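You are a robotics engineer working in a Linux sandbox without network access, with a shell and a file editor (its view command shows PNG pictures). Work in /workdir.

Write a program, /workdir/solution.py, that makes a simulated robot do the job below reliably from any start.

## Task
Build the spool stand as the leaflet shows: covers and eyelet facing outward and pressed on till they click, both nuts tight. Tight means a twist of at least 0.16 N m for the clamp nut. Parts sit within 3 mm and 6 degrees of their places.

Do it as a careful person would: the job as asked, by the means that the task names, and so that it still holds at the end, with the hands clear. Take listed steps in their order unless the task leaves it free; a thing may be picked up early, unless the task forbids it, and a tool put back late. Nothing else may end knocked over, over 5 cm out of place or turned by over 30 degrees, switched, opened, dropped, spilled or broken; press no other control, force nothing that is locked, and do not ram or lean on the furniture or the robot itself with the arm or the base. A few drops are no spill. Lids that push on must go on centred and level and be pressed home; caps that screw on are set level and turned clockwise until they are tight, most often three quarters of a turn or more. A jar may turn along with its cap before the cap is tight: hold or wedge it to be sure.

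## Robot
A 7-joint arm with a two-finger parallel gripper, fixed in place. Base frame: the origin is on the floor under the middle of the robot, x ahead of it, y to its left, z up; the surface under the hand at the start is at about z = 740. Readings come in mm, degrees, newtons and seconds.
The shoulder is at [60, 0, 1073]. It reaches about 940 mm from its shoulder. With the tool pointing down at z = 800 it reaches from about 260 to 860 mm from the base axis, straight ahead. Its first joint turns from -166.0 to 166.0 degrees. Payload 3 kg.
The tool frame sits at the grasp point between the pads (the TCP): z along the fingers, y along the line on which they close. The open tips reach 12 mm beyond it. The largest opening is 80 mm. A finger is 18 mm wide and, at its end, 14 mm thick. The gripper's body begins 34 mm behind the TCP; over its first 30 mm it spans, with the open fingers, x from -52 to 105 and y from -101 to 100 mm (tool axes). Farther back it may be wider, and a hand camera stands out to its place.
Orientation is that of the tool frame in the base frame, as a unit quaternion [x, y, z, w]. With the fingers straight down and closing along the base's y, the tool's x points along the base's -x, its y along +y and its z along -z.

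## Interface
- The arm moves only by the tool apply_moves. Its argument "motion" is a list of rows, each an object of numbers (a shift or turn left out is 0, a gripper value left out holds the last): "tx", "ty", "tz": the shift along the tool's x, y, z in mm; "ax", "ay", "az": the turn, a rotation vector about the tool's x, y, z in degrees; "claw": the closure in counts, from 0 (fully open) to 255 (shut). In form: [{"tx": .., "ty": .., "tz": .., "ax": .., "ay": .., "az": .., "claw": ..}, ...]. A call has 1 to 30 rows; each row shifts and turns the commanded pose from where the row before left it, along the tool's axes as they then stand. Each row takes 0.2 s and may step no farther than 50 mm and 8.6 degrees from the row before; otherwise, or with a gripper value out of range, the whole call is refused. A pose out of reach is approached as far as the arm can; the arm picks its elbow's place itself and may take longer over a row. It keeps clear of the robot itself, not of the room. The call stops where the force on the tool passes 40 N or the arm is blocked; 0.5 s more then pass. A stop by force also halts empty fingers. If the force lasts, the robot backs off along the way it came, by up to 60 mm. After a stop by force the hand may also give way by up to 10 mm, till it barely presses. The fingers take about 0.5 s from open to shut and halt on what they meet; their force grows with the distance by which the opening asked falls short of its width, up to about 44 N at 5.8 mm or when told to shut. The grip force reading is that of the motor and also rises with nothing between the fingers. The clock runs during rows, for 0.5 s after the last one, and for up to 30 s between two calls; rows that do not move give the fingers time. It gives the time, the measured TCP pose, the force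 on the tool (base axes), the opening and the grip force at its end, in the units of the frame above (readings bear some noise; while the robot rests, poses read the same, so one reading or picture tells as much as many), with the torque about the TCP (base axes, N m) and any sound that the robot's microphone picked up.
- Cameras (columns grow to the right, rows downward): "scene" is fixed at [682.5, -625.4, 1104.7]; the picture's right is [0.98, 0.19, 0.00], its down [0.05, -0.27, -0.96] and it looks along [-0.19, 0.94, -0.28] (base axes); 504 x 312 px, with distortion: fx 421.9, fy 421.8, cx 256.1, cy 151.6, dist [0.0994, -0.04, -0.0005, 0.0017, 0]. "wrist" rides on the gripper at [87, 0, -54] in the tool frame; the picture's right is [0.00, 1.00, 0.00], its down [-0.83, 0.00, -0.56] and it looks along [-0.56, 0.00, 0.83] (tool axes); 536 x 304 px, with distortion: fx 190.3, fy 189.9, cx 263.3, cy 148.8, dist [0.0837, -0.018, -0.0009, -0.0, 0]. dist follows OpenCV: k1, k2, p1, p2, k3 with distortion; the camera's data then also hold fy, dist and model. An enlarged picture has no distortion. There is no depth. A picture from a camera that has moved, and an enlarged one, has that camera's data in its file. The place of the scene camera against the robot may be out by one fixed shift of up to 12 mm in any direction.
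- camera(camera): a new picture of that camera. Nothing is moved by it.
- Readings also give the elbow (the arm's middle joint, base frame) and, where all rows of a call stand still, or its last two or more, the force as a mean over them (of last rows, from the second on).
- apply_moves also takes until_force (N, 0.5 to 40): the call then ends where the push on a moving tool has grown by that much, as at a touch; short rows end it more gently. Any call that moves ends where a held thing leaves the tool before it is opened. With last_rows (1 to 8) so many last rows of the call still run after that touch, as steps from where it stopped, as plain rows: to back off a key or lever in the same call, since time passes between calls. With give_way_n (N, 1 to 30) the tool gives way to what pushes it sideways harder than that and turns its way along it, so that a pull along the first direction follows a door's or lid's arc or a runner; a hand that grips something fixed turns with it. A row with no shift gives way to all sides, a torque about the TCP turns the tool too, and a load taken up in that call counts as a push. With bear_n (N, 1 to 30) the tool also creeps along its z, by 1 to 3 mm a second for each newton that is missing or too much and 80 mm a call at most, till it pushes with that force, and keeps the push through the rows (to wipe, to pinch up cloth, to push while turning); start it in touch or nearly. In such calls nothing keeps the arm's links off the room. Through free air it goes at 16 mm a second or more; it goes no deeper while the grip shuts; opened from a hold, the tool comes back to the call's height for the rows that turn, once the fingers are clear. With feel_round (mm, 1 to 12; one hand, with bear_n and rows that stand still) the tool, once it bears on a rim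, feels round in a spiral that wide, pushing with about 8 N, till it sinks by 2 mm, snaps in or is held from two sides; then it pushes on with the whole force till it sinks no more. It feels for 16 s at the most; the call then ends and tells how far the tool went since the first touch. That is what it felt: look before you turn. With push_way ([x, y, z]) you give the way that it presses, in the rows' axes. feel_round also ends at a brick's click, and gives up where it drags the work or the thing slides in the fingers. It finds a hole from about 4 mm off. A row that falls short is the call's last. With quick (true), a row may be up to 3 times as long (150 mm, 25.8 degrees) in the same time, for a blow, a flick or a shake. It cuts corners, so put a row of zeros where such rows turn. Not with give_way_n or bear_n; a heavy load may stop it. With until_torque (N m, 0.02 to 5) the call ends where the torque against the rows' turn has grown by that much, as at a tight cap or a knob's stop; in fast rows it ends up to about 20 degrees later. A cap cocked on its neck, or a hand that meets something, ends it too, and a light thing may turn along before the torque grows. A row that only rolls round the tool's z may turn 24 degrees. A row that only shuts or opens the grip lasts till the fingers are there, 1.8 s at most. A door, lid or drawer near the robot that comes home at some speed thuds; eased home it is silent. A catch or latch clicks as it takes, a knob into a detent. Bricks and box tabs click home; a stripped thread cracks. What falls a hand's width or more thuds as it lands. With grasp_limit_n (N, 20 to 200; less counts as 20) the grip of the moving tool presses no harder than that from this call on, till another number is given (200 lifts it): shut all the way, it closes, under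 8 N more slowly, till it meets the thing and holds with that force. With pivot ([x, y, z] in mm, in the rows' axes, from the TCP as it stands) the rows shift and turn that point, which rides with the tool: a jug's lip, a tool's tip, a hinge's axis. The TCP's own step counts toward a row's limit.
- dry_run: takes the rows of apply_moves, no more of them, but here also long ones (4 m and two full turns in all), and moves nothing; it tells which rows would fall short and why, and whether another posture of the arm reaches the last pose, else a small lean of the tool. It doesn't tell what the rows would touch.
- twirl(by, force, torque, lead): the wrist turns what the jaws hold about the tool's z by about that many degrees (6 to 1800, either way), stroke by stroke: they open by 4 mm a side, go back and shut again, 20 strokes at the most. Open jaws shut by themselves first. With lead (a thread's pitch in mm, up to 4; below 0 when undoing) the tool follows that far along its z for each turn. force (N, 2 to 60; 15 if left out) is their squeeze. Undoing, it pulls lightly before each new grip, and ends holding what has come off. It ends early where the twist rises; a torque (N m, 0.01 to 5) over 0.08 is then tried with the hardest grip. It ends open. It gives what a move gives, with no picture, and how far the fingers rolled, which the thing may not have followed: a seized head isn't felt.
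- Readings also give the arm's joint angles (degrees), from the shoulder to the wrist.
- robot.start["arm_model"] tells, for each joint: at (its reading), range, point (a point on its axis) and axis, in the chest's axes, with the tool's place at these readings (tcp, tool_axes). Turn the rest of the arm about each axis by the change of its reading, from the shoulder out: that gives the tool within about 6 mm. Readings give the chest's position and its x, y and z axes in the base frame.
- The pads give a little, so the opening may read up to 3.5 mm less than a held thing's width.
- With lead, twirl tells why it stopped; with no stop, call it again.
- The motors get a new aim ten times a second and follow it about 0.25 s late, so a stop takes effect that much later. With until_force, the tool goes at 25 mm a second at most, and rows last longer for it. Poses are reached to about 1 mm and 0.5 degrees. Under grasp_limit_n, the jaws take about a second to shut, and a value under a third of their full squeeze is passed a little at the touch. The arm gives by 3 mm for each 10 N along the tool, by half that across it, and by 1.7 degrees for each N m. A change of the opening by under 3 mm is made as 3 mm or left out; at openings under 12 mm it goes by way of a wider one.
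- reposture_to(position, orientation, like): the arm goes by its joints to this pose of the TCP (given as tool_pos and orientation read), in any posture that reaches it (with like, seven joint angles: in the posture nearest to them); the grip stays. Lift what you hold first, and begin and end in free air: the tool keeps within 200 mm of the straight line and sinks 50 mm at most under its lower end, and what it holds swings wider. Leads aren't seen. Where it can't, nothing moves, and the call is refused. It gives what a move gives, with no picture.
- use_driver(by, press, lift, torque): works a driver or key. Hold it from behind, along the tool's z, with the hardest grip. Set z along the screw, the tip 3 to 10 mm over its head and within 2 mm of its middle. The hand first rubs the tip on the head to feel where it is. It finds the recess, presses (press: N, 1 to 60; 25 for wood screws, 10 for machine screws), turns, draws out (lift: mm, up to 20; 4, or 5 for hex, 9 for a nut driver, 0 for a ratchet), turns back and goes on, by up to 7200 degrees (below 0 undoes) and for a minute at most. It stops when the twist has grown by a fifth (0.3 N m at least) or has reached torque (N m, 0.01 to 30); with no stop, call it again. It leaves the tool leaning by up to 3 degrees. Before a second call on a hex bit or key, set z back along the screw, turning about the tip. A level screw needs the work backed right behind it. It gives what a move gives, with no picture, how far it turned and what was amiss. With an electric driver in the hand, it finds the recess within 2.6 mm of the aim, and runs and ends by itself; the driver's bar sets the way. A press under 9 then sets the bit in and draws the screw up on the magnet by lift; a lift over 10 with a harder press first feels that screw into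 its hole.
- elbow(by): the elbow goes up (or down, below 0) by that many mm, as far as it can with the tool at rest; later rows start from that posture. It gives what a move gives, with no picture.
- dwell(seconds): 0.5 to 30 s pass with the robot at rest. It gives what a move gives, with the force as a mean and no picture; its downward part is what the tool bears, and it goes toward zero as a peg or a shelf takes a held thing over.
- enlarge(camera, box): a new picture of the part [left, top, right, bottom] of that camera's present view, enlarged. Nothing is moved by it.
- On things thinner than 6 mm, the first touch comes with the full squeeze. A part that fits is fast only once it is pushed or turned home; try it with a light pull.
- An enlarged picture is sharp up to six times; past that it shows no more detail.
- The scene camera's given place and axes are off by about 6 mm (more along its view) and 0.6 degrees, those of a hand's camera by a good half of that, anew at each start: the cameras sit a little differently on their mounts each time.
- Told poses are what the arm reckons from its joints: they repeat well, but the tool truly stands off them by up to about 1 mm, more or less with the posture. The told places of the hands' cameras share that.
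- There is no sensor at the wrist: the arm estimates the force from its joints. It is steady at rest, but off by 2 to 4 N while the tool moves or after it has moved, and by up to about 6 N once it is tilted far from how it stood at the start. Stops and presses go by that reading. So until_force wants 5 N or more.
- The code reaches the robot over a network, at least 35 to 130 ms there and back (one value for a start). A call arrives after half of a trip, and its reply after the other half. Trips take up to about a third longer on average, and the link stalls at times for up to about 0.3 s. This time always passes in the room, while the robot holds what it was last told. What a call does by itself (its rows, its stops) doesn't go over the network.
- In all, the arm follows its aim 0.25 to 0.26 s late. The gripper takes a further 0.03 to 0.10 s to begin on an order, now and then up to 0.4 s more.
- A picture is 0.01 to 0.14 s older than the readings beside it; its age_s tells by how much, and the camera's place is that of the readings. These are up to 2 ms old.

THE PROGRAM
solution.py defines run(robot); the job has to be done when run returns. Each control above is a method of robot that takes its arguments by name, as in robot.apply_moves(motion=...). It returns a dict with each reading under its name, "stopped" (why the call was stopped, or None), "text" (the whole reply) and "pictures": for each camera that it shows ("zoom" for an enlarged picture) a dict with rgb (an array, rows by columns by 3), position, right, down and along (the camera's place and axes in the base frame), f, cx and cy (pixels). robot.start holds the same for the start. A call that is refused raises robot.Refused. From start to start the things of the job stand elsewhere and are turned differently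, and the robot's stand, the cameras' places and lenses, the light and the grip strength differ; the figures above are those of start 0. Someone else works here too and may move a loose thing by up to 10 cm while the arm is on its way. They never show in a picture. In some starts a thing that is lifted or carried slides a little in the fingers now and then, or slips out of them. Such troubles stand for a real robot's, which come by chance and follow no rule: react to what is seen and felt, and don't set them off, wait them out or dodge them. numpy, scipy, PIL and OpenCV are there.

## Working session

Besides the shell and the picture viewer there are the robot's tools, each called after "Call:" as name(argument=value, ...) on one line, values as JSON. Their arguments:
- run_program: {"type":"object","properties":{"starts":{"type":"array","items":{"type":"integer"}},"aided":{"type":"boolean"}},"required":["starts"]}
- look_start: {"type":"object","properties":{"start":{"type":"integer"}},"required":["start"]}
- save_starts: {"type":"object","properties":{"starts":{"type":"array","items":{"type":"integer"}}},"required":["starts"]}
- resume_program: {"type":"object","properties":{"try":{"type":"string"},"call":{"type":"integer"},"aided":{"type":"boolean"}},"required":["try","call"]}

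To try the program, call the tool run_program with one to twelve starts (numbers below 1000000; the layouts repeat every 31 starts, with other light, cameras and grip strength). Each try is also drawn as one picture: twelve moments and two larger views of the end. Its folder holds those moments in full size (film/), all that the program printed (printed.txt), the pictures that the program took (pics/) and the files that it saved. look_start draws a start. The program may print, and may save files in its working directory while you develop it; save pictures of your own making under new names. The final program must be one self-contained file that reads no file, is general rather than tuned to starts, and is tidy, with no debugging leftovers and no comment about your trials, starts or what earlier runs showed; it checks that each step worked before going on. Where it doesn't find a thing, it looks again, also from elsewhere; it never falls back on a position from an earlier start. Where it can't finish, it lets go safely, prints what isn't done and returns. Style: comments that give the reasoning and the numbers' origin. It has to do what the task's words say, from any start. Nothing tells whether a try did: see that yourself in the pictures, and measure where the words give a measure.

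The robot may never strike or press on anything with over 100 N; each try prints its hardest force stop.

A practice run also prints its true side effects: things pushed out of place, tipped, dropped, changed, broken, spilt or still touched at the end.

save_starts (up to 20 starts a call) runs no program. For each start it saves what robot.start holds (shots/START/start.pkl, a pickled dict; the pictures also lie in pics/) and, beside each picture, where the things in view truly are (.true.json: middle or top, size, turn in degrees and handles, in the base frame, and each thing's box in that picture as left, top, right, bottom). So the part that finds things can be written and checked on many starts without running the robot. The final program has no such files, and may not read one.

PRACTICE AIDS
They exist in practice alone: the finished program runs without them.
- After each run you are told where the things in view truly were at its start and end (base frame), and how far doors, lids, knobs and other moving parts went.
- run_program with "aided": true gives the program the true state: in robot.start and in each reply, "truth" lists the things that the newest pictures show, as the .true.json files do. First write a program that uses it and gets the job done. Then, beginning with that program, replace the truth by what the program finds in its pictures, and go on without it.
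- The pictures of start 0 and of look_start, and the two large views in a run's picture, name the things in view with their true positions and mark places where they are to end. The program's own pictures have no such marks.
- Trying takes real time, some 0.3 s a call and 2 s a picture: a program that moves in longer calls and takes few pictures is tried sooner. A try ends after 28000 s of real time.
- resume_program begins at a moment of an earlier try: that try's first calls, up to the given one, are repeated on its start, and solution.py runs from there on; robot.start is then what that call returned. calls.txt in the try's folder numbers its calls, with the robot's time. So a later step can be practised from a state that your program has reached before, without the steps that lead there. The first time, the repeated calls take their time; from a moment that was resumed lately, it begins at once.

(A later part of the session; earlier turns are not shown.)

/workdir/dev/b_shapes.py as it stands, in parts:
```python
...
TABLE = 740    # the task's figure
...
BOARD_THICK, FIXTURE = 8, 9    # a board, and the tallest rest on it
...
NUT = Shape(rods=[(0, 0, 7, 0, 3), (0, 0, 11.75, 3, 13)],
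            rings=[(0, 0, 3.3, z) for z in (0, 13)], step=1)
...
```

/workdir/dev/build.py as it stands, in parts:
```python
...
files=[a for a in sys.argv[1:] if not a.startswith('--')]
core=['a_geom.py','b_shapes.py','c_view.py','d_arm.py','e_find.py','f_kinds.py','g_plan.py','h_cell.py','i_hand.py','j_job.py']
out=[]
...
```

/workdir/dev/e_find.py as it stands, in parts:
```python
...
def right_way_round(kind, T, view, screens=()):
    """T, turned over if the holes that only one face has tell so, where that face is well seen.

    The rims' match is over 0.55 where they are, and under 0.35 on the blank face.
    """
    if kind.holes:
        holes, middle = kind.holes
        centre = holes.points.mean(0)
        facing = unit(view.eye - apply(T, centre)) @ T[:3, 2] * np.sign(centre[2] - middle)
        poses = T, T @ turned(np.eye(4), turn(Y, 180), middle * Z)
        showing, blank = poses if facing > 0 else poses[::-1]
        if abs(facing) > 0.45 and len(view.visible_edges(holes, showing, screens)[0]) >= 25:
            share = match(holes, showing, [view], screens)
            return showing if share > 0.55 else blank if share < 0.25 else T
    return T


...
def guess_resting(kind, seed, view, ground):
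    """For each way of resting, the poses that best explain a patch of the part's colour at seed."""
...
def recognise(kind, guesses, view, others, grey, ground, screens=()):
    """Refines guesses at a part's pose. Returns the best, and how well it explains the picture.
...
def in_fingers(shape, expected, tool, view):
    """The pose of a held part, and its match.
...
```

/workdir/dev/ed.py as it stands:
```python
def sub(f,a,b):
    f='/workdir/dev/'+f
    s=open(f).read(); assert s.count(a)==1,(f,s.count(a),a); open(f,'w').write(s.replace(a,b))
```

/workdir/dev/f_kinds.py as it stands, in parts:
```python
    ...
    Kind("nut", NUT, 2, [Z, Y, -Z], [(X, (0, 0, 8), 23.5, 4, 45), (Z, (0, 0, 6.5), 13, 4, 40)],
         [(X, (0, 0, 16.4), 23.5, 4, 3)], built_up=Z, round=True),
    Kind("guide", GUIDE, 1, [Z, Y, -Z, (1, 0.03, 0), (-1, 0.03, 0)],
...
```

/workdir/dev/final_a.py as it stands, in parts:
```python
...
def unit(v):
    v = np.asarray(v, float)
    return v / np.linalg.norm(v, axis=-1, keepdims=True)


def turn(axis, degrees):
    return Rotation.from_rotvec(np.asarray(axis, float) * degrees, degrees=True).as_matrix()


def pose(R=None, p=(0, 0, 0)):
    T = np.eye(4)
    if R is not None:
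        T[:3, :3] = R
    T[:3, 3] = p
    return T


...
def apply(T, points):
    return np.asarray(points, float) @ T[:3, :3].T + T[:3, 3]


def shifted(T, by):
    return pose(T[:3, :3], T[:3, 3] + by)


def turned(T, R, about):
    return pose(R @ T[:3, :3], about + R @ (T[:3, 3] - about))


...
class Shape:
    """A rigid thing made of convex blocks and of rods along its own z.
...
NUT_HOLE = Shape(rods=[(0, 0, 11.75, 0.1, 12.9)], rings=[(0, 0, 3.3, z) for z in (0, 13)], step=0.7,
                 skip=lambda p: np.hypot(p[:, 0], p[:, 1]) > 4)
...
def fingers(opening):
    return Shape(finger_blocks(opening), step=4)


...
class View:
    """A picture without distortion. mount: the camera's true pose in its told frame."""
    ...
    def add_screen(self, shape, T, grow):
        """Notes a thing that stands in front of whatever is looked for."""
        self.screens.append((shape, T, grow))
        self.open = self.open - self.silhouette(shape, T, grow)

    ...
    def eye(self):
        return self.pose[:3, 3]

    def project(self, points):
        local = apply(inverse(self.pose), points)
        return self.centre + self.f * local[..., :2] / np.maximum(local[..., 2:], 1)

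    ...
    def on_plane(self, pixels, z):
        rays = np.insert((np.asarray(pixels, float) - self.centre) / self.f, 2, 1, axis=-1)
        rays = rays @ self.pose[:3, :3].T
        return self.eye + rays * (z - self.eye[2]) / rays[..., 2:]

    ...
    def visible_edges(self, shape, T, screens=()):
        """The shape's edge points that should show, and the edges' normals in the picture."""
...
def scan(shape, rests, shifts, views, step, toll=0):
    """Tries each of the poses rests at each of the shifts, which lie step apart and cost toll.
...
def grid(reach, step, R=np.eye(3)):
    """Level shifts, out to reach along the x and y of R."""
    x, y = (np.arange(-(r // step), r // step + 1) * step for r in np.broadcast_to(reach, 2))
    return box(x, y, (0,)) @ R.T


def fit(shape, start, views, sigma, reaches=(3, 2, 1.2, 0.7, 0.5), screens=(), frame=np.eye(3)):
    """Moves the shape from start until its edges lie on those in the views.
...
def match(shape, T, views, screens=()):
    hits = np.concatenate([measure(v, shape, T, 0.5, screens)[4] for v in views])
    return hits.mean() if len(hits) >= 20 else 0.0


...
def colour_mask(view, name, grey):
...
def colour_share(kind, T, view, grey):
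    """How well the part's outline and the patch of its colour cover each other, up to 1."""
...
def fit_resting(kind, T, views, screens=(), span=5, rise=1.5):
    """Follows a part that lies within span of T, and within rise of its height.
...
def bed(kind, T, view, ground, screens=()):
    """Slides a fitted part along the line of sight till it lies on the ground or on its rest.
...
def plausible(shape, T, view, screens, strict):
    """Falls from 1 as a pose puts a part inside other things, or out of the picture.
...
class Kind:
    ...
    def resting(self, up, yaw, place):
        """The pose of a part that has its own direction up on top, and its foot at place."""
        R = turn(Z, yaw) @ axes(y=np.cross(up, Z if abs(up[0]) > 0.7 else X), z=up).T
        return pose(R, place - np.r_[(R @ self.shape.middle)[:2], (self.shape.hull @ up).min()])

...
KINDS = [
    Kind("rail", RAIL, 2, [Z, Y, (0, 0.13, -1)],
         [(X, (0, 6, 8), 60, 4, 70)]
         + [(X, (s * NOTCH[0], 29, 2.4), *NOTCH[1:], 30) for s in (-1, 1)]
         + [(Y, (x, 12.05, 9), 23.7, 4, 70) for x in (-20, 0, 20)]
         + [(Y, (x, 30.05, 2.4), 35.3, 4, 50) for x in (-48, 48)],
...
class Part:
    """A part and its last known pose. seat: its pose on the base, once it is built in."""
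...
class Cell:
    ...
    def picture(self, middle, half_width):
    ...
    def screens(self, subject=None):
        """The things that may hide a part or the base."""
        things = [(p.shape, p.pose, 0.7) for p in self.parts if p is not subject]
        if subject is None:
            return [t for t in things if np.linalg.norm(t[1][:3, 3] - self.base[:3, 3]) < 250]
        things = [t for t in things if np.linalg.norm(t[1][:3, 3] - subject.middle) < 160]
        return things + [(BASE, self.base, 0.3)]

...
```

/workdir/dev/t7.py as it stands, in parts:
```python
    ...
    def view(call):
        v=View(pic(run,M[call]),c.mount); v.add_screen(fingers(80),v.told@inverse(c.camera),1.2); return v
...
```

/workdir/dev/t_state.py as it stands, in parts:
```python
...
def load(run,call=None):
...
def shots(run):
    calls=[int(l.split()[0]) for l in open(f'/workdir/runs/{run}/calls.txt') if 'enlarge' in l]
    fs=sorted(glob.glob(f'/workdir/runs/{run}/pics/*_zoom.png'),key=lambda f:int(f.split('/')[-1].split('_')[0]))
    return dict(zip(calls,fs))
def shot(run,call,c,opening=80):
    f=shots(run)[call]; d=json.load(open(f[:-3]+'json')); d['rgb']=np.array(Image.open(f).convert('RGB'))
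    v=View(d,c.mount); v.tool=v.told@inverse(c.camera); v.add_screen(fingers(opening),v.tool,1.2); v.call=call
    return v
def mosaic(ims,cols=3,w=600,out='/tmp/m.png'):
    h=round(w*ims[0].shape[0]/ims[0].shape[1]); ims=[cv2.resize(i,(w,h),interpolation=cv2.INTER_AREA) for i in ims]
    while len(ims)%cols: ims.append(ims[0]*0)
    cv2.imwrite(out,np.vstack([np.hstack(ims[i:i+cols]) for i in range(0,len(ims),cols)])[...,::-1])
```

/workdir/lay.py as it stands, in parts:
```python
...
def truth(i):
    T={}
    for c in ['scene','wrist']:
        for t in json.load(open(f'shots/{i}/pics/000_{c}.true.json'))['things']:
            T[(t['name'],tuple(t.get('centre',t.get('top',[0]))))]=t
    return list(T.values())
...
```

```bash
cd /workdir/dev; sed -n '215,$p' e_find.py; grep -n "NUT\|^def ring\|^def lathe\|^def tube\|EYELET\|FIXTURE" -A2 b_shapes.py | head -50; grep -n "def match" -A22 c_view.py
```

```text
        poses = T, T @ turned(np.eye(4), turn(Y, 180), middle * Z)
        showing, blank = poses if facing > 0 else poses[::-1]
        if abs(facing) > 0.45 and len(view.visible_edges(holes, showing, screens)[0]) >= 25:
            share = match(holes, showing, [view], screens)
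            return showing if share > 0.55 else blank if share < 0.25 else T
    return T


def fit_resting(kind, T, views, screens=(), span=5, rise=1.5):
    """Follows a part that lies within span of T, and within rise of its height.

    It is taken as level unless a tilt fits better. A part that is known to be level at that
    height has to fit badly before a tilt is even tried.
    """
    shape, centre = kind.shape, apply(T, kind.shape.middle)
    yaws = [0] if kind.round and abs(T[2, 2]) > 0.7 else np.arange(-2, 3) * min(4, 80 / shape.radius)
    T = scan(shape, [turned(T, turn(Z, a), centre) for a in yaws], grid(span, span / 8),
             views[:1], span / 8)[0]
    flat, centre, reaches = levelled(kind, T, 25), apply(T, shape.middle), (2, 1.5, 1, 0.7, 0.5)
    best = fit(shape, flat, views, (2, 2, rise, 0.02, 0.02, 2), reaches, screens)
    length = level(max(T[:3, :3].T, key=lambda axis: -abs(axis[2])))
    doubtful = 0.55 if rise < 1 and is_level(kind, T) else 0.85
    for below, tilts in ((doubtful, (-6, 6)), (0.55, (-30, -17, 17, 30))):
        if best[1] < below:
            starts = [T] + [turned(flat, turn(axis, a), centre)
                            for axis in (length, np.cross(Z, length)) for a in tilts]
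            tilted = best_fit(shape, starts, views, (2, 2, 2, 2, 2, 2), (3,) + reaches, screens)
            if tilted[1] > best[1] + (0.15 if kind.round or kind.rest or tilts[0] < -6 else 0.07):
                best = tilted
    return kind.twins(best[0])[0], best[1]


def bed(kind, T, view, ground, screens=()):
    """Slides a fitted part along the line of sight till it lies on the ground or on its rest.

    A picture gives the distance to about 2 mm only. Where that spoils the fit, the part lies
    on something else and is left as it was. Returns the pose and its match.
    """
    points = apply(T, kind.shape.points)
    gap = (points[:, 2] - ground(points)).min()
    floor = kind.rest * (abs(T[2, 2]) > 0.95 and gap > 0.35 * kind.rest)
    ray = view.eye - apply(T, kind.shape.middle)
    lean = 0.05 if is_level(kind, T) else 1
    bedded, quality = fit(kind.shape, shifted(T, ray / ray[2] * (floor - gap)), [view],
                          (1, 1, 0.05, lean, lean, 1), (1, 0.7, 0.5), screens)
    free = match(kind.shape, T, [view], screens) - 0.12
    return (bedded, quality) if quality > free or gap < -2 else (T, free)


def plausible(shape, T, view, screens, strict):
    """Falls from 1 as a pose puts a part inside other things, or out of the picture.

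    strict: the power to which its share in the picture is raised.
    """
    points = apply(T, shape.points)
    inside = sum(other.distance(apply(inverse(P), points)) < -1.5 for other, P, _ in screens)
    return max(0, 1 - 5 * np.mean(inside)) * view.covered(view.open, points[None])[0] ** strict


def guess_resting(kind, seed, view, ground):
    """For each way of resting, the poses that best explain a patch of the part's colour at seed."""
    shape = kind.shape
    step = np.clip(shape.radius / 14, 1.2, 3)
    for up in kind.lies:
        yaws = [0] if kind.round and abs(up[2]) > 0.9 else range(0, 360, 6 if step > 2.5 else 10)
        rests = [kind.resting(up, a, np.r_[seed[:2], ground([seed]) + 2]) for a in yaws]
        # The patch's middle was taken at a guessed height, so it is off along the line of sight.
        ray = view.eye - seed
        rests = [shifted(T, np.r_[ray[:2] / ray[2] * (apply(T, shape.middle) - seed)[2], 0])
                 for T in rests]
        starts = scan(shape, rests, grid(4 + 0.3 * shape.radius, step), [view], step)
        rivals = [T for T in starts if angle_between(T[:3, 0], starts[0][:3, 0]) > 40]
        yield from starts[:1] + rivals[:1]


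def guess_standing(kind, view, grey):
    """The poses, either way round, of a cover on its edge whose rim lies on the bright strips.

    Their pixels are tried as the top of one of its lobes.
    """
    mask = colour_mask(view, "rim", grey)
    pixels = np.random.default_rng(0).permutation(np.argwhere(mask)[:, ::-1])[:300]
    mask, guesses, best = cv2.GaussianBlur(mask.astype(np.float32), (0, 0), 1), [], 0.4
    for lean, yaw in itertools.product(range(-60, 61, 15), range(0, 360, 3)) if len(pixels) else ():
        T = kind.resting(turn(X, lean) @ Y, yaw, (TABLE + PLATE) * Z)
        rim = apply(T, COVER_RIM)
        shifts = view.on_plane(pixels, rim[2, 2]) - rim[2]
        share = view.covered(mask, rim + shifts[:, None]) - abs(lean) / 1000
        if share.max() > best:
            T, best = shifted(T, shifts[share.argmax()]), share.max()
            guesses = [T, T @ turned(np.eye(4), turn(Y, 180), kind.holes[1] * Z)]
    return guesses


def find_heaped(shape, view, base, screens):
    """The pose of a long part that lies any way on the stand and shows a face, and its merit.

    Its colour is lost in the shadows there, so it is sought by the edges that nothing explains.
    """
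    blanked, middle = copy.deepcopy(view), base[:3, 3]
    for other, T, _ in screens:
        for pixel in view.visible_edges(other, T, [s for s in screens if s[1] is not T])[1]:
            cv2.circle(blanked.open, pixel.round().astype(int).tolist(), round(1.7 * view.scale(middle)), 0, -1)
    turns = [turn(Z, yaw) @ turn(Y, pitch) @ turn(X, roll)
             for yaw, pitch, roll in box(range(0, 360, 8), (-22, 0, 22), range(0, 180, 30))]
    rests = [pose(R, middle + up * Z - R @ shape.middle) for R in turns for up in (20, 42)
             if abs(R[:, 2] @ unit(view.eye - middle)) > 0.45]
    best = None, 0
    for start in scan(shape, rests, grid((70, 60), 4, base[:3, :3]), [blanked], 4)[:100]:
        for T in start, start @ turned(np.eye(4), turn(Y, 180), 2.5 * Z):
            T, merit = fit(shape, T, [view], (5, 5, 8, 10, 10, 5), (5, 4, 3, 2, 1.5, 1, 0.7))
            merit *= plausible(shape, T, view, screens, 2) * (abs(T[:3, 2] @ unit(view.eye - middle)) > 0.3)
            if merit > best[1]:
                best = T, merit
    return best


def recognise(kind, guesses, view, others, grey, ground, screens=()):
    """Refines guesses at a part's pose. Returns the best, and how well it explains the picture.

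    view: an enlarged picture of it. others: pictures from elsewhere, which fix its height.
    ground: gives the height of what lies under points.
    """
    shape, best = kind.shape, (None, 0)
    for T in guesses:
        T = fit(shape, T, [view] + others, (3, 3, 3, 0.02, 0.02, 4), (4, 3, 2, 1.5), screens)[0]
        if colour_share(kind, T, view, grey) > 0.6:
            T = fit_resting(kind, T, [view] + others, screens, 3)[0]
        T, merit = bed(kind, right_way_round(kind, T, view, screens), view, ground, screens)
        merit *= colour_share(kind, T, view, grey)
        # Any straight edge would do for a white part that is mostly out of the picture, or edge on.
        merit *= plausible(shape, T, view, screens, 0.7 if kind.name in COLOURS else 2)
        if shape is COVER:
            merit *= min(1, 0.7 + 1.5 * abs(unit(view.eye - apply(T, shape.middle)) @ T[:3, 2]))
        # The eyelet's rest, a black ring, differs from a nut mainly by its wider hole.
        if shape is NUT and abs(T[2, 2]) > 0.7:
            merit *= min(1, 0.5 + match(NUT_HOLE, T, [view], screens))
        merit += 0.07 * (T[2, 2] > 0.9)
        if merit > best[1]:
            best = T, merit
    return best


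def in_fingers(shape, expected, tool, view):
    """The pose of a held part, and its match.

    Between flat pads it mostly slides and turns along them, but a knock may also cock it.
    The farther a pose is from the one expected, the better it has to fit.
    """
    frame, pads = tool[:3, :3], apply(tool, 5 * Z)

    def slid(turns, reach):
        rests = [turned(expected, turn(frame[:, 1], a), pads) for a in turns]
        shifts = grid((reach, 9), 0.75, frame[:, [0, 2, 1]])
        # A slide along the line of sight hardly shows, so it is taken to have been downward.
        toll = 0.11 / reach * np.linalg.norm(shifts * (1, 1, 0.3), axis=1)
        return best_fit(shape, scan(shape, rests, shifts, [view], 0.75, toll)[:3], [view],
                        (1, 0.3, 1, 0.5, 2, 0.3), (1.5, 1, 0.7, 0.5), frame=frame)

    def cocked():
        starts = [shifted(turned(expected, turn(frame @ spin, 1), pads), down * frame[:, 2])
                  for spin in box((-4, 0, 4), (-8, 0, 8), (-3, 0, 3)) for down in (0, 3)]
        return best_fit(shape, starts, [view], (1, 0.7, 1, 1.5, 2, 1.5), (2.5, 1.5, 1, 0.7, 0.5),
                        frame=frame)

    T, quality = fit(shape, expected, [view], (0.5, 0.25, 0.5, 0.3, 1, 0.3), (1.2, 0.8, 0.5, 0.5),
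                     frame=frame)
    for below, margin, search in (
            (0.9, 0.1, lambda: slid(range(-12, 13, 3), 9)), (0.8, 0.15, cocked),
            (0.6, 0.15, lambda: slid(range(-90, 91, 4), max(9, 0.25 * shape.radius)))):
        if quality < below:
            other, better = search()
            apart = view.project(apply(T, shape.points)) - view.project(apply(other, shape.points))
            apart = np.linalg.norm(apart, axis=1).mean() / view.scale(pads)
            LOG('  inspect', below, round(quality, 2), round(better, 2), round(apart, 1), [(((apply(P, shape.middle) - apply(expected, shape.middle)) @ frame).round(1), (rotation_vector(P[:3, :3] @ expected[:3, :3].T) @ frame).round(1)) for P in (T, other)])  # build:dev
            if better > max(quality + margin, 0.55) and apart > (0.5 if quality < 0.7 else 1):
                T, quality = other, better
    return T, quality
38:BOARD_THICK, FIXTURE = 8, 9    # a board, and the tallest rest on it
39-
40-BASE = Shape(
--
65:EYELET = Shape(rods=[(0, 0, 4.9, 0.3, 7.1), (0, 0, 7.93, 7.1, 15.8)],
66-               rings=[(0, 0, 3.46, 16)], step=1)
67:NUT = Shape(rods=[(0, 0, 7, 0, 3), (0, 0, 11.75, 3, 13)],
68-            rings=[(0, 0, 3.3, z) for z in (0, 13)], step=1)
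69:NUT_HOLE = Shape(rods=[(0, 0, 11.75, 0.1, 12.9)], rings=[(0, 0, 3.3, z) for z in (0, 13)], step=0.7,
70-                 skip=lambda p: np.hypot(p[:, 0], p[:, 1]) > 4)
71-BEARING = Shape(rods=[(0, 0, 11, 0.25, 6.75)],
196:def match(shape, T, views, screens=()):
197-    hits = np.concatenate([measure(v, shape, T, 0.5, screens)[4] for v in views])
198-    return hits.mean() if len(hits) >= 20 else 0.0
```

```bash
cd /workdir/dev; cat > t40.py <<'E'
from t_state import *
import re
k=[k for k in KINDS if k.name=='nut'][0]
c=load('046_start228')
for call in (3138,3140):
    v=shot('046_start228',call,c,45)
    best=(0,)
    for r in (10,10.3,10.6,11):
      for ri in (5,5.3,5.6):
        for h in (7,7.5,8,8.5):
          S=Shape(rods=[(0,0,r,0,h)],rings=[(0,0,ri,h)],step=1)
          T0=scan(S,[pose(p=(267,468,748))],grid(6,.5),[v],.5)[0]
          T,q=fit(S,T0,[v],(2,2,.3,.02,.02,1),(1.5,1,.7,.5))
          if q>best[0]: best=(q,r,ri,h,T[:3,3])
    print(best)
c=load('046_start223'); ims=[]
for call in (1172,2270,2354,2378,2703):
    v=shot('046_start223',call,c)
    p=Part(k,pose(p=(551.5,376,748))); sc=c.screens(p)
    for up in (Z,-Z):
        T=k.resting(up,0,np.array([551.5,376,748.]))
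        T=fit_resting(k,T,[v],sc,3)[0]
        T,m=bed(k,T,v,c.ground,sc)
        print(call,up[2],T[:3,3].round(1),round(m,2),round(colour_share(k,T,v,c.grey),2),round(plausible(k.shape,T,v,sc,2),2),round(match(NUT_HOLE,T,[v],sc),2))
    im=(255*(v.rgb/255.)**.6).astype(np.uint8); m=colour_mask(v,'nut',c.grey); im2=im.copy(); im2[m>0]=(im2[m>0]*.5+(127,0,0)).astype(np.uint8); ims+=[im,im2]
mosaic(ims[:8],4,340)
E
python3 t40.py; cd /workdir/runs; python3 - <<'E'
import glob,collections,numpy as np
S=collections.defaultdict(list)
for d in glob.glob('/workdir/runs/04[1-6]_*'):
    for l in open(d+'/log.txt'):
        w=l.split()
        if len(w)>5 and w[2]=='plan': key=(w[3],w[5])
        if len(w)>3 and w[2]=='grip' and key[0] in('nut','bearing','eyelet'): S[key[0],round(float(key[1]))].append(float(w[3]))
for k,v in sorted(S.items()):
    if len(v)>3: print(k,len(v),np.sort(v)[:6],np.percentile(v,[50,95]))
E
```

```text
(np.float64(0.9743589743589743), 11, 5.6, 8.5, array([268.64, 468.51, 748.  ]))
(np.float64(0.9871794871794872), 11, 5.6, 8, array([267.3 , 469.36, 748.04]))
1172 1.0 [552.  375.4 748. ] 0.59 0.56 1.0 0.62
1172 -1.0 [552.  376.4 761. ] 0.54 0.56 1.0 0.73
2270 1.0 [550.7 377.6 748. ] 0.56 1 1.0 0.58
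2270 -1.0 [552.2 376.4 761. ] 0.52 1 1.0 0.74
2354 1.0 [550.6 377.7 748. ] 0.66 1 0.36 0.35
2354 -1.0 [552.2 376.7 762.1] 0.62 1 0.28 0.84
2378 1.0 [552.8 373.5 748.1] 0.58 1 1.0 0.35
2378 -1.0 [551.6 376.2 761. ] 0.52 1 1.0 0.9
2703 1.0 [552.  376.1 748. ] 0.73 0.97 1.0 0.93
2703 -1.0 [551.7 376.3 761. ] 0.49 0.93 1.0 0.93Traceback (most recent call last):
  File "<stdin>", line 7, in <module>
ValueError: could not convert string to float: 'w'
```

View /tmp/m.png

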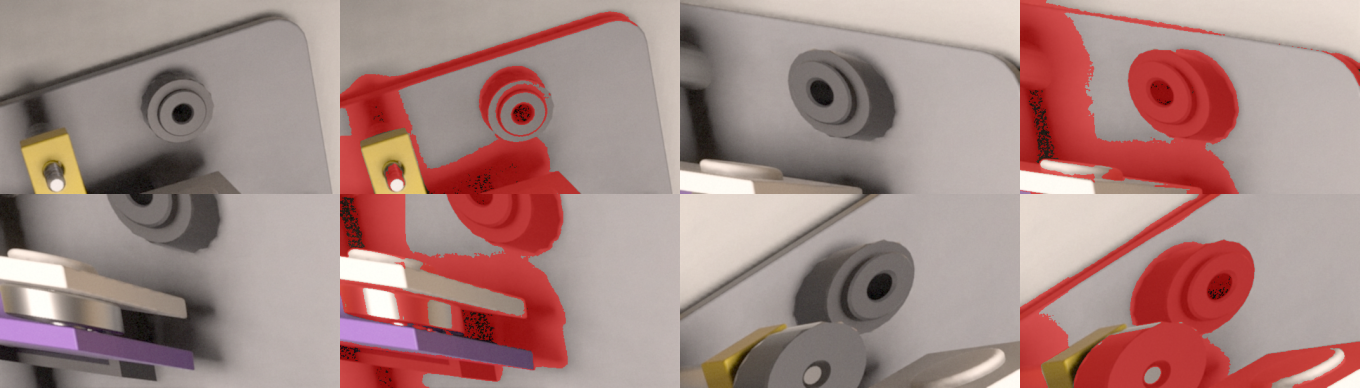

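```bash
cd /workdir/dev; cat > t41.py <<'E'
from t_state import *
import itertools
c=load('046_start223')
vs=[shot('046_start223',call,c) for call in (1172,2270,2378,2703)]
k=[k for k in KINDS if k.name=='nut'][0]
p=Part(k,pose(p=(551.5,376,748))); sc=c.screens(p)
out=[]
for rc,hc,H,R,rh in itertools.product((7,7.5,8,8.5),(2,3,4),(12,13,14),(11.75,),(3.3,)):
    S=Shape(rods=[(0,0,rc,0,hc),(0,0,R,hc,H)],rings=[(0,0,rh,z) for z in (0,H)],step=1)
    q=[]
    for v in vs:
        T=pose(turn(X,180),(552,376.3,748+H))
        T=scan(S,[T],grid(3,.4),[v],.4)[0]
        q.append(fit(S,T,[v],(1,1,.05,.02,.02,1),(1,.7,.5),sc)[1])
    out.append((np.mean(q),rc,hc,H,np.round(q,2)))
for o in sorted(out,key=lambda o:-o[0])[:6]: print(o)
E
python3 t41.py; cd /workdir/runs; tail -2 046_start223/truth.txt | grep -o "('nut'[^)]*)"; grep -n "^27[0-9][0-9] " 046_start223/truth.txt | grep -o "^[0-9]*:[0-9]* \|('nut'[^)]*)" | tr '\n' ' ' | cut -c1-900;  python3 - <<'E'
import glob,collections,numpy as np
S=collections.defaultdict(list)
for d in glob.glob('/workdir/runs/04[1-6]_*'):
    for l in open(d+'/log.txt'):
        w=l.split()
        if len(w)>5 and w[2]=='plan' and w[4]=='w': key=(w[3],w[5])
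        if len(w)>3 and w[2]=='grip' and key[0] in('nut','bearing','eyelet'): S[key[0],round(float(key[1]))].append(float(w[3]))
print()
for k,v in sorted(S.items()):
    if len(v)>3: print(k,len(v),np.sort(v)[:6],np.percentile(v,[50,95]))
E
```

```text
(np.float64(0.8014553647947412), 8, 3, 12, array([0.87, 0.72, 0.71, 0.91]))
(np.float64(0.7981929605689595), 8.5, 2, 12, array([0.81, 0.73, 0.73, 0.92]))
(np.float64(0.7969146553474442), 8, 3, 13, array([0.88, 0.72, 0.7 , 0.89]))
(np.float64(0.7957238063501144), 8, 2, 12, array([0.85, 0.72, 0.75, 0.87]))
(np.float64(0.7861914150160729), 8.5, 2, 13, array([0.8 , 0.74, 0.73, 0.87]))
(np.float64(0.7754791863103588), 8, 3, 14, array([0.88, 0.7 , 0.65, 0.88]))
('nut', 679, 446, 848, -64, 180)
('nut', 587, 342, 789, 139, 0)
('nut', 677, 444, 789, -70, 180)
('nut', 587, 342, 789, 139, 0)
1418:2700  ('nut', 552, 376, 754, -96, 180) ('nut', 587, 342, 789, 139, 0) 1419:2701  ('nut', 552, 376, 754, -96, 180) ('nut', 587, 342, 789, 139, 0) 1420:2702  ('nut', 552, 376, 754, -96, 180) ('nut', 587, 342, 789, 139, 0) 1421:2703  ('nut', 552, 376, 754, -96, 180) ('nut', 587, 342, 789, 139, 0) 1422:2706  ('nut', 552, 376, 754, -96, 180) ('nut', 587, 342, 789, 139, 0) 1423:2717  ('nut', 664, 204, 783, -174, 179) ('nut', 587, 342, 789, 139, 0) 1424:2732  ('nut', 665, 203, 754, -174, 180) ('nut', 587, 342, 789, 139, 0) 1425:2743  ('nut', 680, 445, 846, -78, 179) ('nut', 587, 342, 789, 139, 0) 1426:2745  ('nut', 492, 476, 787, -115, 176) ('nut', 587, 342, 789, 139, 0) 1427:2761  ('nut', 492, 477, 754, -115, 180) ('nut', 587, 342, 789, 139, 0) 1428:2772  ('nut', 679, 446, 848, -64, 180) ('nut', 587, 342, 789, 139, 0) 1429:2773  ('nut', 679, 446, 848, -64, 180) ('nut', 587, 342, 789, 139,

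('bearing', 6) 12 [-6.5 -6.5 -6.5 -6.5 -6.5 -6.5] [-3.2  0.3]
('bearing', 22) 457 [-21.8 -21.8 -21.8 -21.8  -1.9  -1.7] [-1.2 -0.8]
('eyelet', 16) 115 [-2.  -2.  -1.9 -1.9 -1.9 -1.9] [-1.1 -0.3]
('nut', 24) 74 [-3.2 -1.7 -1.2 -1.2 -1.2 -1.2] [-0.8 -0.4]
```

```bash
cd /workdir/dev; cp -r /workdir/dev/bak7 /tmp/bak7_old 2>/dev/null; mkdir -p bak8; cp [a-k]_*.py bak8/; sed -n 56,78p b_shapes.py; tail -1 ../runs/046_start222/truth.txt | grep -o "('nut'[^)]*)"; grep -n "^def scan" -A32 c_view.py; cat ed.py
```

```text
                      for x in range(-55, 56, 5)])
# Only its ends show where the bar is lengthwise, so its long edges are mostly left out.
BAR = Shape([box((-79, 79), (-7.9, 7.9), (0, 8))],
            rings=[(s * POST_X, 0, 3.6, z) for s in (-1, 1) for z in (0, 8)], step=1,
            skip=lambda p: (abs(p[:, 0]) < 63) & (abs(p[:, 0]) % 7 > 1))
GUIDE = Shape([box((-8, 8), (0.3, 12), (0.1, 10)), box((-10.9, 10.9), (12, 36), (0.1, 10))],
              [(0, 45, 11.9, 0.1, 9.85)], [(0, 45, 6.2, 10), (0, 45, 2, 0)], step=1.3)
GUIDE_MOUTH = Shape([box((-10.9, 10.9), (12, 57), (0.1, 9.9))], rings=[(0, 45, 6.2, 10)], step=1,
                    skip=lambda p: p[:, 2] < 9.95)
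EYELET = Shape(rods=[(0, 0, 4.9, 0.3, 7.1), (0, 0, 7.93, 7.1, 15.8)],
               rings=[(0, 0, 3.46, 16)], step=1)
NUT = Shape(rods=[(0, 0, 7, 0, 3), (0, 0, 11.75, 3, 13)],
            rings=[(0, 0, 3.3, z) for z in (0, 13)], step=1)
NUT_HOLE = Shape(rods=[(0, 0, 11.75, 0.1, 12.9)], rings=[(0, 0, 3.3, z) for z in (0, 13)], step=0.7,
                 skip=lambda p: np.hypot(p[:, 0], p[:, 1]) > 4)
BEARING = Shape(rods=[(0, 0, 11, 0.25, 6.75)],
                rings=[(0, 0, r, z) for r in (9.26, 5.72) for z in (0, 7)], step=1)
BOARD = Shape([box((-130, 130), (-150, 150), (0, BOARD_THICK))], step=8)
LEAFLET = Shape([np.array([(x, y + d, z) for x in (-210, 210) for y, z in ((0, 0), (135, 265))
                           for d in (0, 2)])], step=8)

# The hand in the tool frame: the figures of the data sheet, filled in from pictures of it.
TIP, PAD, FINGER = 12.4, 8.75, 14.7    # beyond the TCP; half the pad's width; the tip's thickness
('nut', 618, 334, 789, 126, 0)
('nut', 518, 426, 789, -90, 0)
119:def scan(shape, rests, shifts, views, step, toll=0):
120-    """Tries each of the poses rests at each of the shifts, which lie step apart and cost toll.
121-
122-    Returns the best place for each pose, those first whose edges the views bear out best.
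123-    """
124-    fields = [v.edge_field(max(1, 0.5 * step * v.scale(rests[0][:3, 3]))) for v in views]
125-    found = []
126-    for T in rests:
127-        total, seen, count = np.zeros(len(shifts)), np.zeros(len(shifts)), 0
128-        for view, field in zip(views, fields):
129-            local, along = shape.edges(apply(inverse(T), view.eye - shifts.mean(0)))
130-            if not len(local):
131-                continue
132-            some = np.linspace(0, len(local) - 1, min(len(local), 90)).astype(int)
133-            points = apply(T, local[some]) + shifts[:, None]
134-            pixels = view.project(points)
135-            run = unit(view.project(points + along[some] @ T[:3, :3].T) - pixels + 1e-9)
136-            twice = np.dstack([run[..., 0] ** 2 - run[..., 1] ** 2, 2 * run[..., 0] * run[..., 1]])
137-            here = view.sample(field, pixels) * view.inside(pixels)[..., None]
138-            total += (here[..., :2] * twice).sum((1, 2))
139-            seen += here[..., 2].sum(1)
140-            count += len(some)
141-        score = total / (seen + 0.2 * max(count, 1)) - toll
142-        found.append((score.max(), shifted(T, shifts[score.argmax()])))
143-    return [T for _, T in sorted(found, key=lambda f: -f[0])]
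144-
145-
146-def grid(reach, step, R=np.eye(3)):
147-    """Level shifts, out to reach along the x and y of R."""
148-    x, y = (np.arange(-(r // step), r // step + 1) * step for r in np.broadcast_to(reach, 2))
149-    return box(x, y, (0,)) @ R.T
150-
151-
def sub(f,a,b):
    f='/workdir/dev/'+f
    s=open(f).read(); assert s.count(a)==1,(f,s.count(a),a); open(f,'w').write(s.replace(a,b))
```

```bash
cd /workdir/dev; PYTHONPATH=. python3 - <<'E'
from ed import sub
sub('b_shapes.py','''NUT = Shape(rods=[(0, 0, 7, 0, 3), (0, 0, 11.75, 3, 13)],
            rings=[(0, 0, 3.3, z) for z in (0, 13)], step=1)
''','''NUT = Shape(rods=[(0, 0, 8, 0, 3), (0, 0, 11.75, 3, 13)],
            rings=[(0, 0, 3.3, z) for z in (0, 13)], step=1)
NUT_COLLAR = Shape(rods=[(0, 0, 11.75, 0.1, 12.9)], rings=[(0, 0, 8, 0)], step=1,
                   skip=lambda p: np.hypot(p[:, 0], p[:, 1]) > 9)
''')
sub('b_shapes.py','''BOARD = Shape(''','''RING = Shape(rods=[(0, 0, 11, 0, 8)], rings=[(0, 0, 5.6, 8)], step=1)    # the eyelet's rest
BOARD = Shape(''')
E
cat > t42.py <<'E'
from t_state import *
import re,ast,sys
k=[k for k in KINDS if k.name=='nut'][0]
def ring(T,v):
    middle=apply(T,NUT.middle)
    start=pose(p=v.on_plane(v.project(middle),TABLE+BOARD_THICK+4)-4*Z)
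    start=scan(RING,[start],grid(5,.5),[v],.5)[0]
    return fit(RING,start,[v],(2,2,.3,.02,.02,1),(1.5,1,.7,.5))[1]
def collar(T,v,sc):
    P=T if T[2,2]<0 else T@turned(np.eye(4),turn(Y,180),6.5*Z)
    P=scan(NUT_COLLAR,[P],grid(3,.4),[v],.4)[0]
    return match(NUT_COLLAR,P,[v],sc), len(v.visible_edges(NUT_COLLAR,P,sc)[0])
res=[]
for d in sorted(glob.glob('/workdir/runs/046_*'))+sorted(glob.glob('/workdir/runs/043_*')):
    run=d.split('/')[-1]; c=load(run); Tr={int(l.split(' ',1)[0]):ast.literal_eval(l.split(' ',1)[1]) for l in open(d+'/truth.txt')}
    n=collections.Counter()
    for l in open(d+'/log.txt'):
        m=re.match(r'\d+ #(\d+) seed nut \d+ \[.*?\] (\S+) \(\[(.*?)\] \[(.*?)\]\)',l)
        if not m or float(m[2])<.4: continue
        call=int(m[1]); mid=np.array(m[3].split(),float); up=np.array(m[4].split(),float)
        key=tuple((mid[:2]/30).round()); n[key]+=1
        if n[key]>3 or call not in shots(run): continue
        tr=[t for t in Tr.get(call,[]) if t[0]=='nut' and np.linalg.norm(np.array(t[1:4])-mid)<9]
        v=shot(run,call,c); T=k.resting(unit(up),0,mid); T=shifted(T,mid-apply(T,NUT.middle))
        res.append((tr[0][5] if tr else None,float(m[2]),round(up[2],2),round(ring(T,v),2),collar(T,v,[]) if abs(up[2])>.7 else None,run[-3:],call))
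for name,f in (('upright',lambda r:r[0] is not None and r[0]<30),('side',lambda r:r[0] is not None and 30<=r[0]<150),('upside',lambda r:r[0] is not None and r[0]>=150),('none',lambda r:r[0] is None)):
    R=[r for r in res if f(r)]
    print(name,len(R),'ring',np.sort([r[3] for r in R])[-12:],'collar',np.sort([r[4][0] for r in R if r[4]])[-14:])
print([(r[1],r[3]) for r in sorted(res,key=lambda r:-r[1]) if r[0] is None][:25])
E
python3 t42.py 2>&1 | sed 's/np.float64//g'
```

```text
upright 29 ring [0.3  0.3  0.31 0.33 0.34 0.35 0.35 0.35 0.37 0.37 0.38 0.38] collar [0.29 0.32 0.32 0.33 0.34 0.37 0.38 0.41 0.41 0.46 0.46 0.47 0.47 0.47]
side 1 ring [0.4] collar []
upside 4 ring [0.37 0.38 0.42 0.46] collar [0.57 0.72 0.88 0.91]
none 57 ring [0.92 0.93 0.93 0.95 0.95 0.96 0.96 0.96 0.96 0.97 0.97 0.99] collar [0.43 0.47 0.48 0.49 0.5  0.5  0.5  0.51 0.51 0.53 0.54 0.58 0.59 0.59]
[(0.66, (0.39)), (0.61, (0.28)), (0.6, (0.33)), (0.6, (0.3)), (0.57, (0.18)), (0.56, (0.37)), (0.53, (0.84)), (0.53, (0.22)), (0.52, (0.37)), (0.52, (0.34)), (0.51, (0.97)), (0.51, (0.29)), (0.5, (0.91)), (0.5, (0.26)), (0.5, (0.35)), (0.49, (0.78)), (0.49, (0.89)), (0.49, (0.73)), (0.48, (0.96)), (0.48, (0.96)), (0.47, (0.34)), (0.47, (0.3)), (0.47, (0.15)), (0.46, (0.12)), (0.46, (0.41))]
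```

```bash
cd /workdir/dev; PYTHONPATH=. python3 - <<'E'
from ed import sub
sub('e_find.py','''    """T, turned over if the holes that only one face has tell so, where that face is well seen.

    The rims' match is over 0.55 where they are, and under 0.35 on the blank face.
    """''','''    """T, turned over if the rims that only one face has tell so, where that face is well seen.

    Their match is over 0.55 where they are, and under 0.5 on the blank face.
    """''')
sub('e_find.py','''            share = match(holes, showing, [view], screens)
''','''            # A nut that is fitted the wrong way up is also off by a mm or two.
            probe = scan(holes, [showing], grid(3, 0.4), [view], 0.4)[0] if kind.round else showing
            share = match(holes, probe, [view], screens)
''')
sub('e_find.py','''def plausible(shape, T, view, screens, strict):
    """Falls from 1 as a pose puts a part inside other things, or out of the picture.

    strict: the power to which its share in the picture is raised.
    """
''','''def is_ring(point, view):
    """Whether the eyelet's rest shows there: it looks much like a nut, but is fixed to its board."""
    start = pose(p=view.on_plane(view.project(point), TABLE + BOARD_THICK + 4) - 4 * Z)
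    start = scan(RING, [start], grid(5, 0.5), [view], 0.5)[0]
    return fit(RING, start, [view], (2, 2, 0.3, 0.02, 0.02, 1), (1.5, 1, 0.7, 0.5))[1] > 0.65


def plausible(shape, T, view, screens, strict):
    """Falls from 1 as a pose puts a part inside other things, or out of the picture.

    strict: the power to which its share in the picture is raised.
    """
    if shape is NUT and is_ring(apply(T, NUT.middle), view):
        return 0
''')
sub('e_find.py',"        # The eyelet's rest, a black ring, differs from a nut mainly by its wider hole.\n","        # A round shadow has no hole.\n")
sub('f_kinds.py',"built_up=Z, round=True),","built_up=Z, round=True, holes=(NUT_COLLAR, 6.5)),")
E
cat > t43.py <<'E'
from t_state import *
k=[k for k in KINDS if k.name=='nut'][0]
for run,calls,mid in (('046_start223',(1172,2270,2354,2378,2532,2703,2706),(552,376,756)),('046_start223',(2732,),(665,203,756)),('046_start223',(2761,),(492,477,756)),('046_start228',(3135,3138,3140),(267,469,756)),('046_start228',(1318,),(755,144,756))):
  c=load(run); mid=np.array(mid,float)
  for call in calls:
    v=shot(run,call,c); sc=c.screens(Part(k,pose(p=mid)))
    T,m=recognise(k,guess_resting(k,mid,v,c.ground),v,[],c.grey,c.ground,sc)
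    print(run,call,round(m,2),None if T is None else (apply(T,NUT.middle).round(1),T[2,:3].round(2)))
# held nuts
import pickle
for run in ('046_start223','046_start222','046_start217','046_start224','043_start125','043_start128','043_start131'):
  f=open(f'/workdir/runs/{run}/keep.pkl','rb')
  while 1:
    try: d=pickle.load(f)
    except EOFError: break
    if d['tag']=='inspect' and d['kind']=='nut':
        pic=d['pic']; pic['rgb']=cv2.imdecode(pic['rgb'],1); v=View(pic,d['mount']); v.add_screen(fingers(round(d['opening'])),d['tool'],1.2)
        T,q=in_fingers(NUT,d['T'],d['tool'],v); P=right_way_round(k,T,v)
        print(run,d['call'],round(q,2),d['T'][2,2].round(2),T[2,2].round(2),P[2,2].round(2))
E
python3 t43.py
```

```text
046_start223 1172 0.5 (array([552.2, 376.3, 754.5]), array([ 0.,  0., -1.]))
046_start223 2270 0.71 (array([552.2, 376.3, 754.5]), array([-0., -0., -1.]))
046_start223 2354 0.2 (array([552. , 376.1, 754.5]), array([-0., -0., -1.]))
046_start223 2378 0.74 (array([551.4, 376.5, 754.5]), array([ 0.,  0., -1.]))
046_start223 2532 0.72 (array([551.4, 376.5, 754.5]), array([ 0.,  0., -1.]))
046_start223 2703 0.83 (array([551.7, 376.2, 754.5]), array([ 0., -0., -1.]))
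046_start223 2706 0.65 (array([551. , 375.8, 754.5]), array([-0., -0., -1.]))
046_start223 2732 0.86 (array([664.9, 202.6, 754.5]), array([ 0.,  0., -1.]))
046_start223 2761 0 None
046_start228 3135 0.07 (array([265.7, 469.9, 754.5]), array([ 0., -0.,  1.]))
046_start228 3138 0.07 (array([267.5, 468.7, 754.5]), array([-0.,  0.,  1.]))
046_start228 3140 0 None
046_start228 1318 1.04 (array([755.2, 144.1, 754.5]), array([-0.,  0.,  1.]))
046_start223 1445 0.98 1.0 1.0 -1.0
046_start223 2717 0.81 1.0 1.0 -1.0
046_start223 2743 0.79 1.0 1.0 1.0
046_start223 2745 0.7 1.0 1.0 -1.0
046_start223 2772 0.54 1.0 1.0 -1.0
046_start222 1156 0.71 1.0 0.99 -0.99
046_start222 1158 0.7 1.0 1.0 1.0
046_start222 1182 0.89 -0.0 -0.01 -0.01
046_start222 1206 0.99 1.0 1.0 1.0
046_start222 1230 1.0 1.0 1.0 1.0
046_start222 1378 1.0 1.0 1.0 1.0
046_start217 1052 0.98 0.0 -0.0 -0.0
046_start217 1076 1.0 1.0 1.0 1.0
046_start217 1100 0.97 1.0 1.0 -1.0
046_start217 1266 0.97 1.0 1.0 1.0
046_start224 1215 0.97 1.0 1.0 1.0
046_start224 1378 0.97 1.0 1.0 1.0
043_start125 878 0.96 1.0 1.0 1.0
043_start125 1057 0.95 1.0 1.0 1.0
043_start125 1081 0.93 1.0 1.0 1.0
043_start128 908 1.0 1.0 1.0 1.0
043_start128 1085 0.97 1.0 1.0 -1.0
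043_start131 789 0.83 1.0 1.0 -1.0
043_start131 958 0.99 1.0 1.0 1.0
```

```bash
cd /workdir/dev; cat > t44.py <<'E'
from t_state import *
import pickle
k=[k for k in KINDS if k.name=='nut'][0]
c=load('046_start223')
for run,call,mid in (('046_start223',2761,(492,477,756)),('046_start223',2732,(665,203,756)),('046_start228',3138,(267,469,756)),('046_start228',3135,(267,469,756))):
    c=load(run); v=shot(run,call,c); start = pose(p=v.on_plane(v.project(np.array(mid,float)), TABLE + BOARD_THICK + 4) - 4 * Z)
    start = scan(RING, [start], grid(5, 0.5), [v], 0.5)[0]
    print(call,fit(RING, start, [v], (2, 2, 0.3, 0.02, 0.02, 1), (1.5, 1, 0.7, 0.5))[1])
ims=[]
for run in ('046_start223','046_start222','046_start217','046_start224','043_start125','043_start128','043_start131'):
  f=open(f'/workdir/runs/{run}/keep.pkl','rb')
  while 1:
    try: d=pickle.load(f)
    except EOFError: break
    if d['tag']=='inspect' and d['kind']=='nut':
        pic=d['pic']; pic['rgb']=cv2.imdecode(pic['rgb'],1); v=View(pic,d['mount']); v.add_screen(fingers(round(d['opening'])),d['tool'],1.2)
        T,q=in_fingers(NUT,d['T'],d['tool'],v)
        if abs(T[2,2])<.7: continue
        F=T@turned(np.eye(4),turn(Y,180),6.5*Z)
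        out=[]
        for up in (0,3):
          P,q2=fit(NUT,shifted(F,up*Z),[v],(1,1,1,.3,.3,.3),(2,1.5,1,.7,.5))
          out.append((round(q2,2),round(match(NUT_COLLAR,P,[v]),2)))
        print(run,d['call'],round(q,2),out,round(match(NUT_COLLAR,F,[v]),2))
        if d['call'] in (1445,2717,2743,1100,1085,789): ims.append((255*(v.rgb/255.)**.5).astype(np.uint8))
mosaic(ims,3,400)
E
python3 t44.py | sed 's/np.float64//g'
```

```text
2761 0.6838709677419355
2732 0.4358974358974359
3138 0.9551282051282052
3135 0.9743589743589743
046_start223 1445 0.98 [((0.64), (0.88)), ((0.78), (0.58))] 0.76
046_start223 2717 0.81 [((0.62), (0.67)), ((0.88), (0.96))] 0.57
046_start223 2743 0.79 [((0.41), (0.52)), ((0.8), (0.8))] 0.54
046_start223 2745 0.7 [((0.47), (0.6)), ((0.79), (0.86))] 0.54
046_start223 2772 0.54 [((0.46), (0.68)), ((0.62), (0.76))] 0.62
046_start222 1156 0.71 [((0.47), (0.74)), ((0.54), (0.36))] 0.68
046_start222 1158 0.7 [((0.63), (1.0)), ((0.69), (0.0))] 0.98
046_start222 1206 0.99 [((0.61), 0.0), ((0.84), 0.0)] 0.0
046_start222 1230 1.0 [((0.25), (0.0)), ((0.47), (0.32))] 0.0
046_start222 1378 1.0 [((0.23), (0.08)), ((0.46), (0.22))] 0.08
046_start217 1076 1.0 [((0.64), 0.0), ((0.81), 0.0)] 0.0
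046_start217 1100 0.97 [((0.54), (0.64)), ((0.74), (0.5))] 0.6
046_start217 1266 0.97 [((0.32), (0.22)), ((0.6), (0.42))] 0.22
046_start224 1215 0.97 [((0.2), (0.0)), ((0.48), (0.42))] 0.0
046_start224 1378 0.97 [((0.2), (0.0)), ((0.43), (0.24))] 0.0
043_start125 878 0.96 [((0.3), (0.12)), ((0.5), (0.28))] 0.08
043_start125 1057 0.95 [((0.28), (0.14)), ((0.48), (0.04))] 0.08
043_start125 1081 0.93 [((0.23), (0.02)), ((0.45), (0.2))] 0.0
043_start128 908 1.0 [((0.24), (0.06)), ((0.45), (0.24))] 0.06
043_start128 1085 0.97 [((0.41), (0.42)), ((0.62), (0.44))] 0.42
043_start131 789 0.83 [((0.61), (0.82)), ((0.8), (0.52))] 0.82
043_start131 958 0.99 [((0.42), (0.4)), ((0.6), (0.32))] 0.32
```

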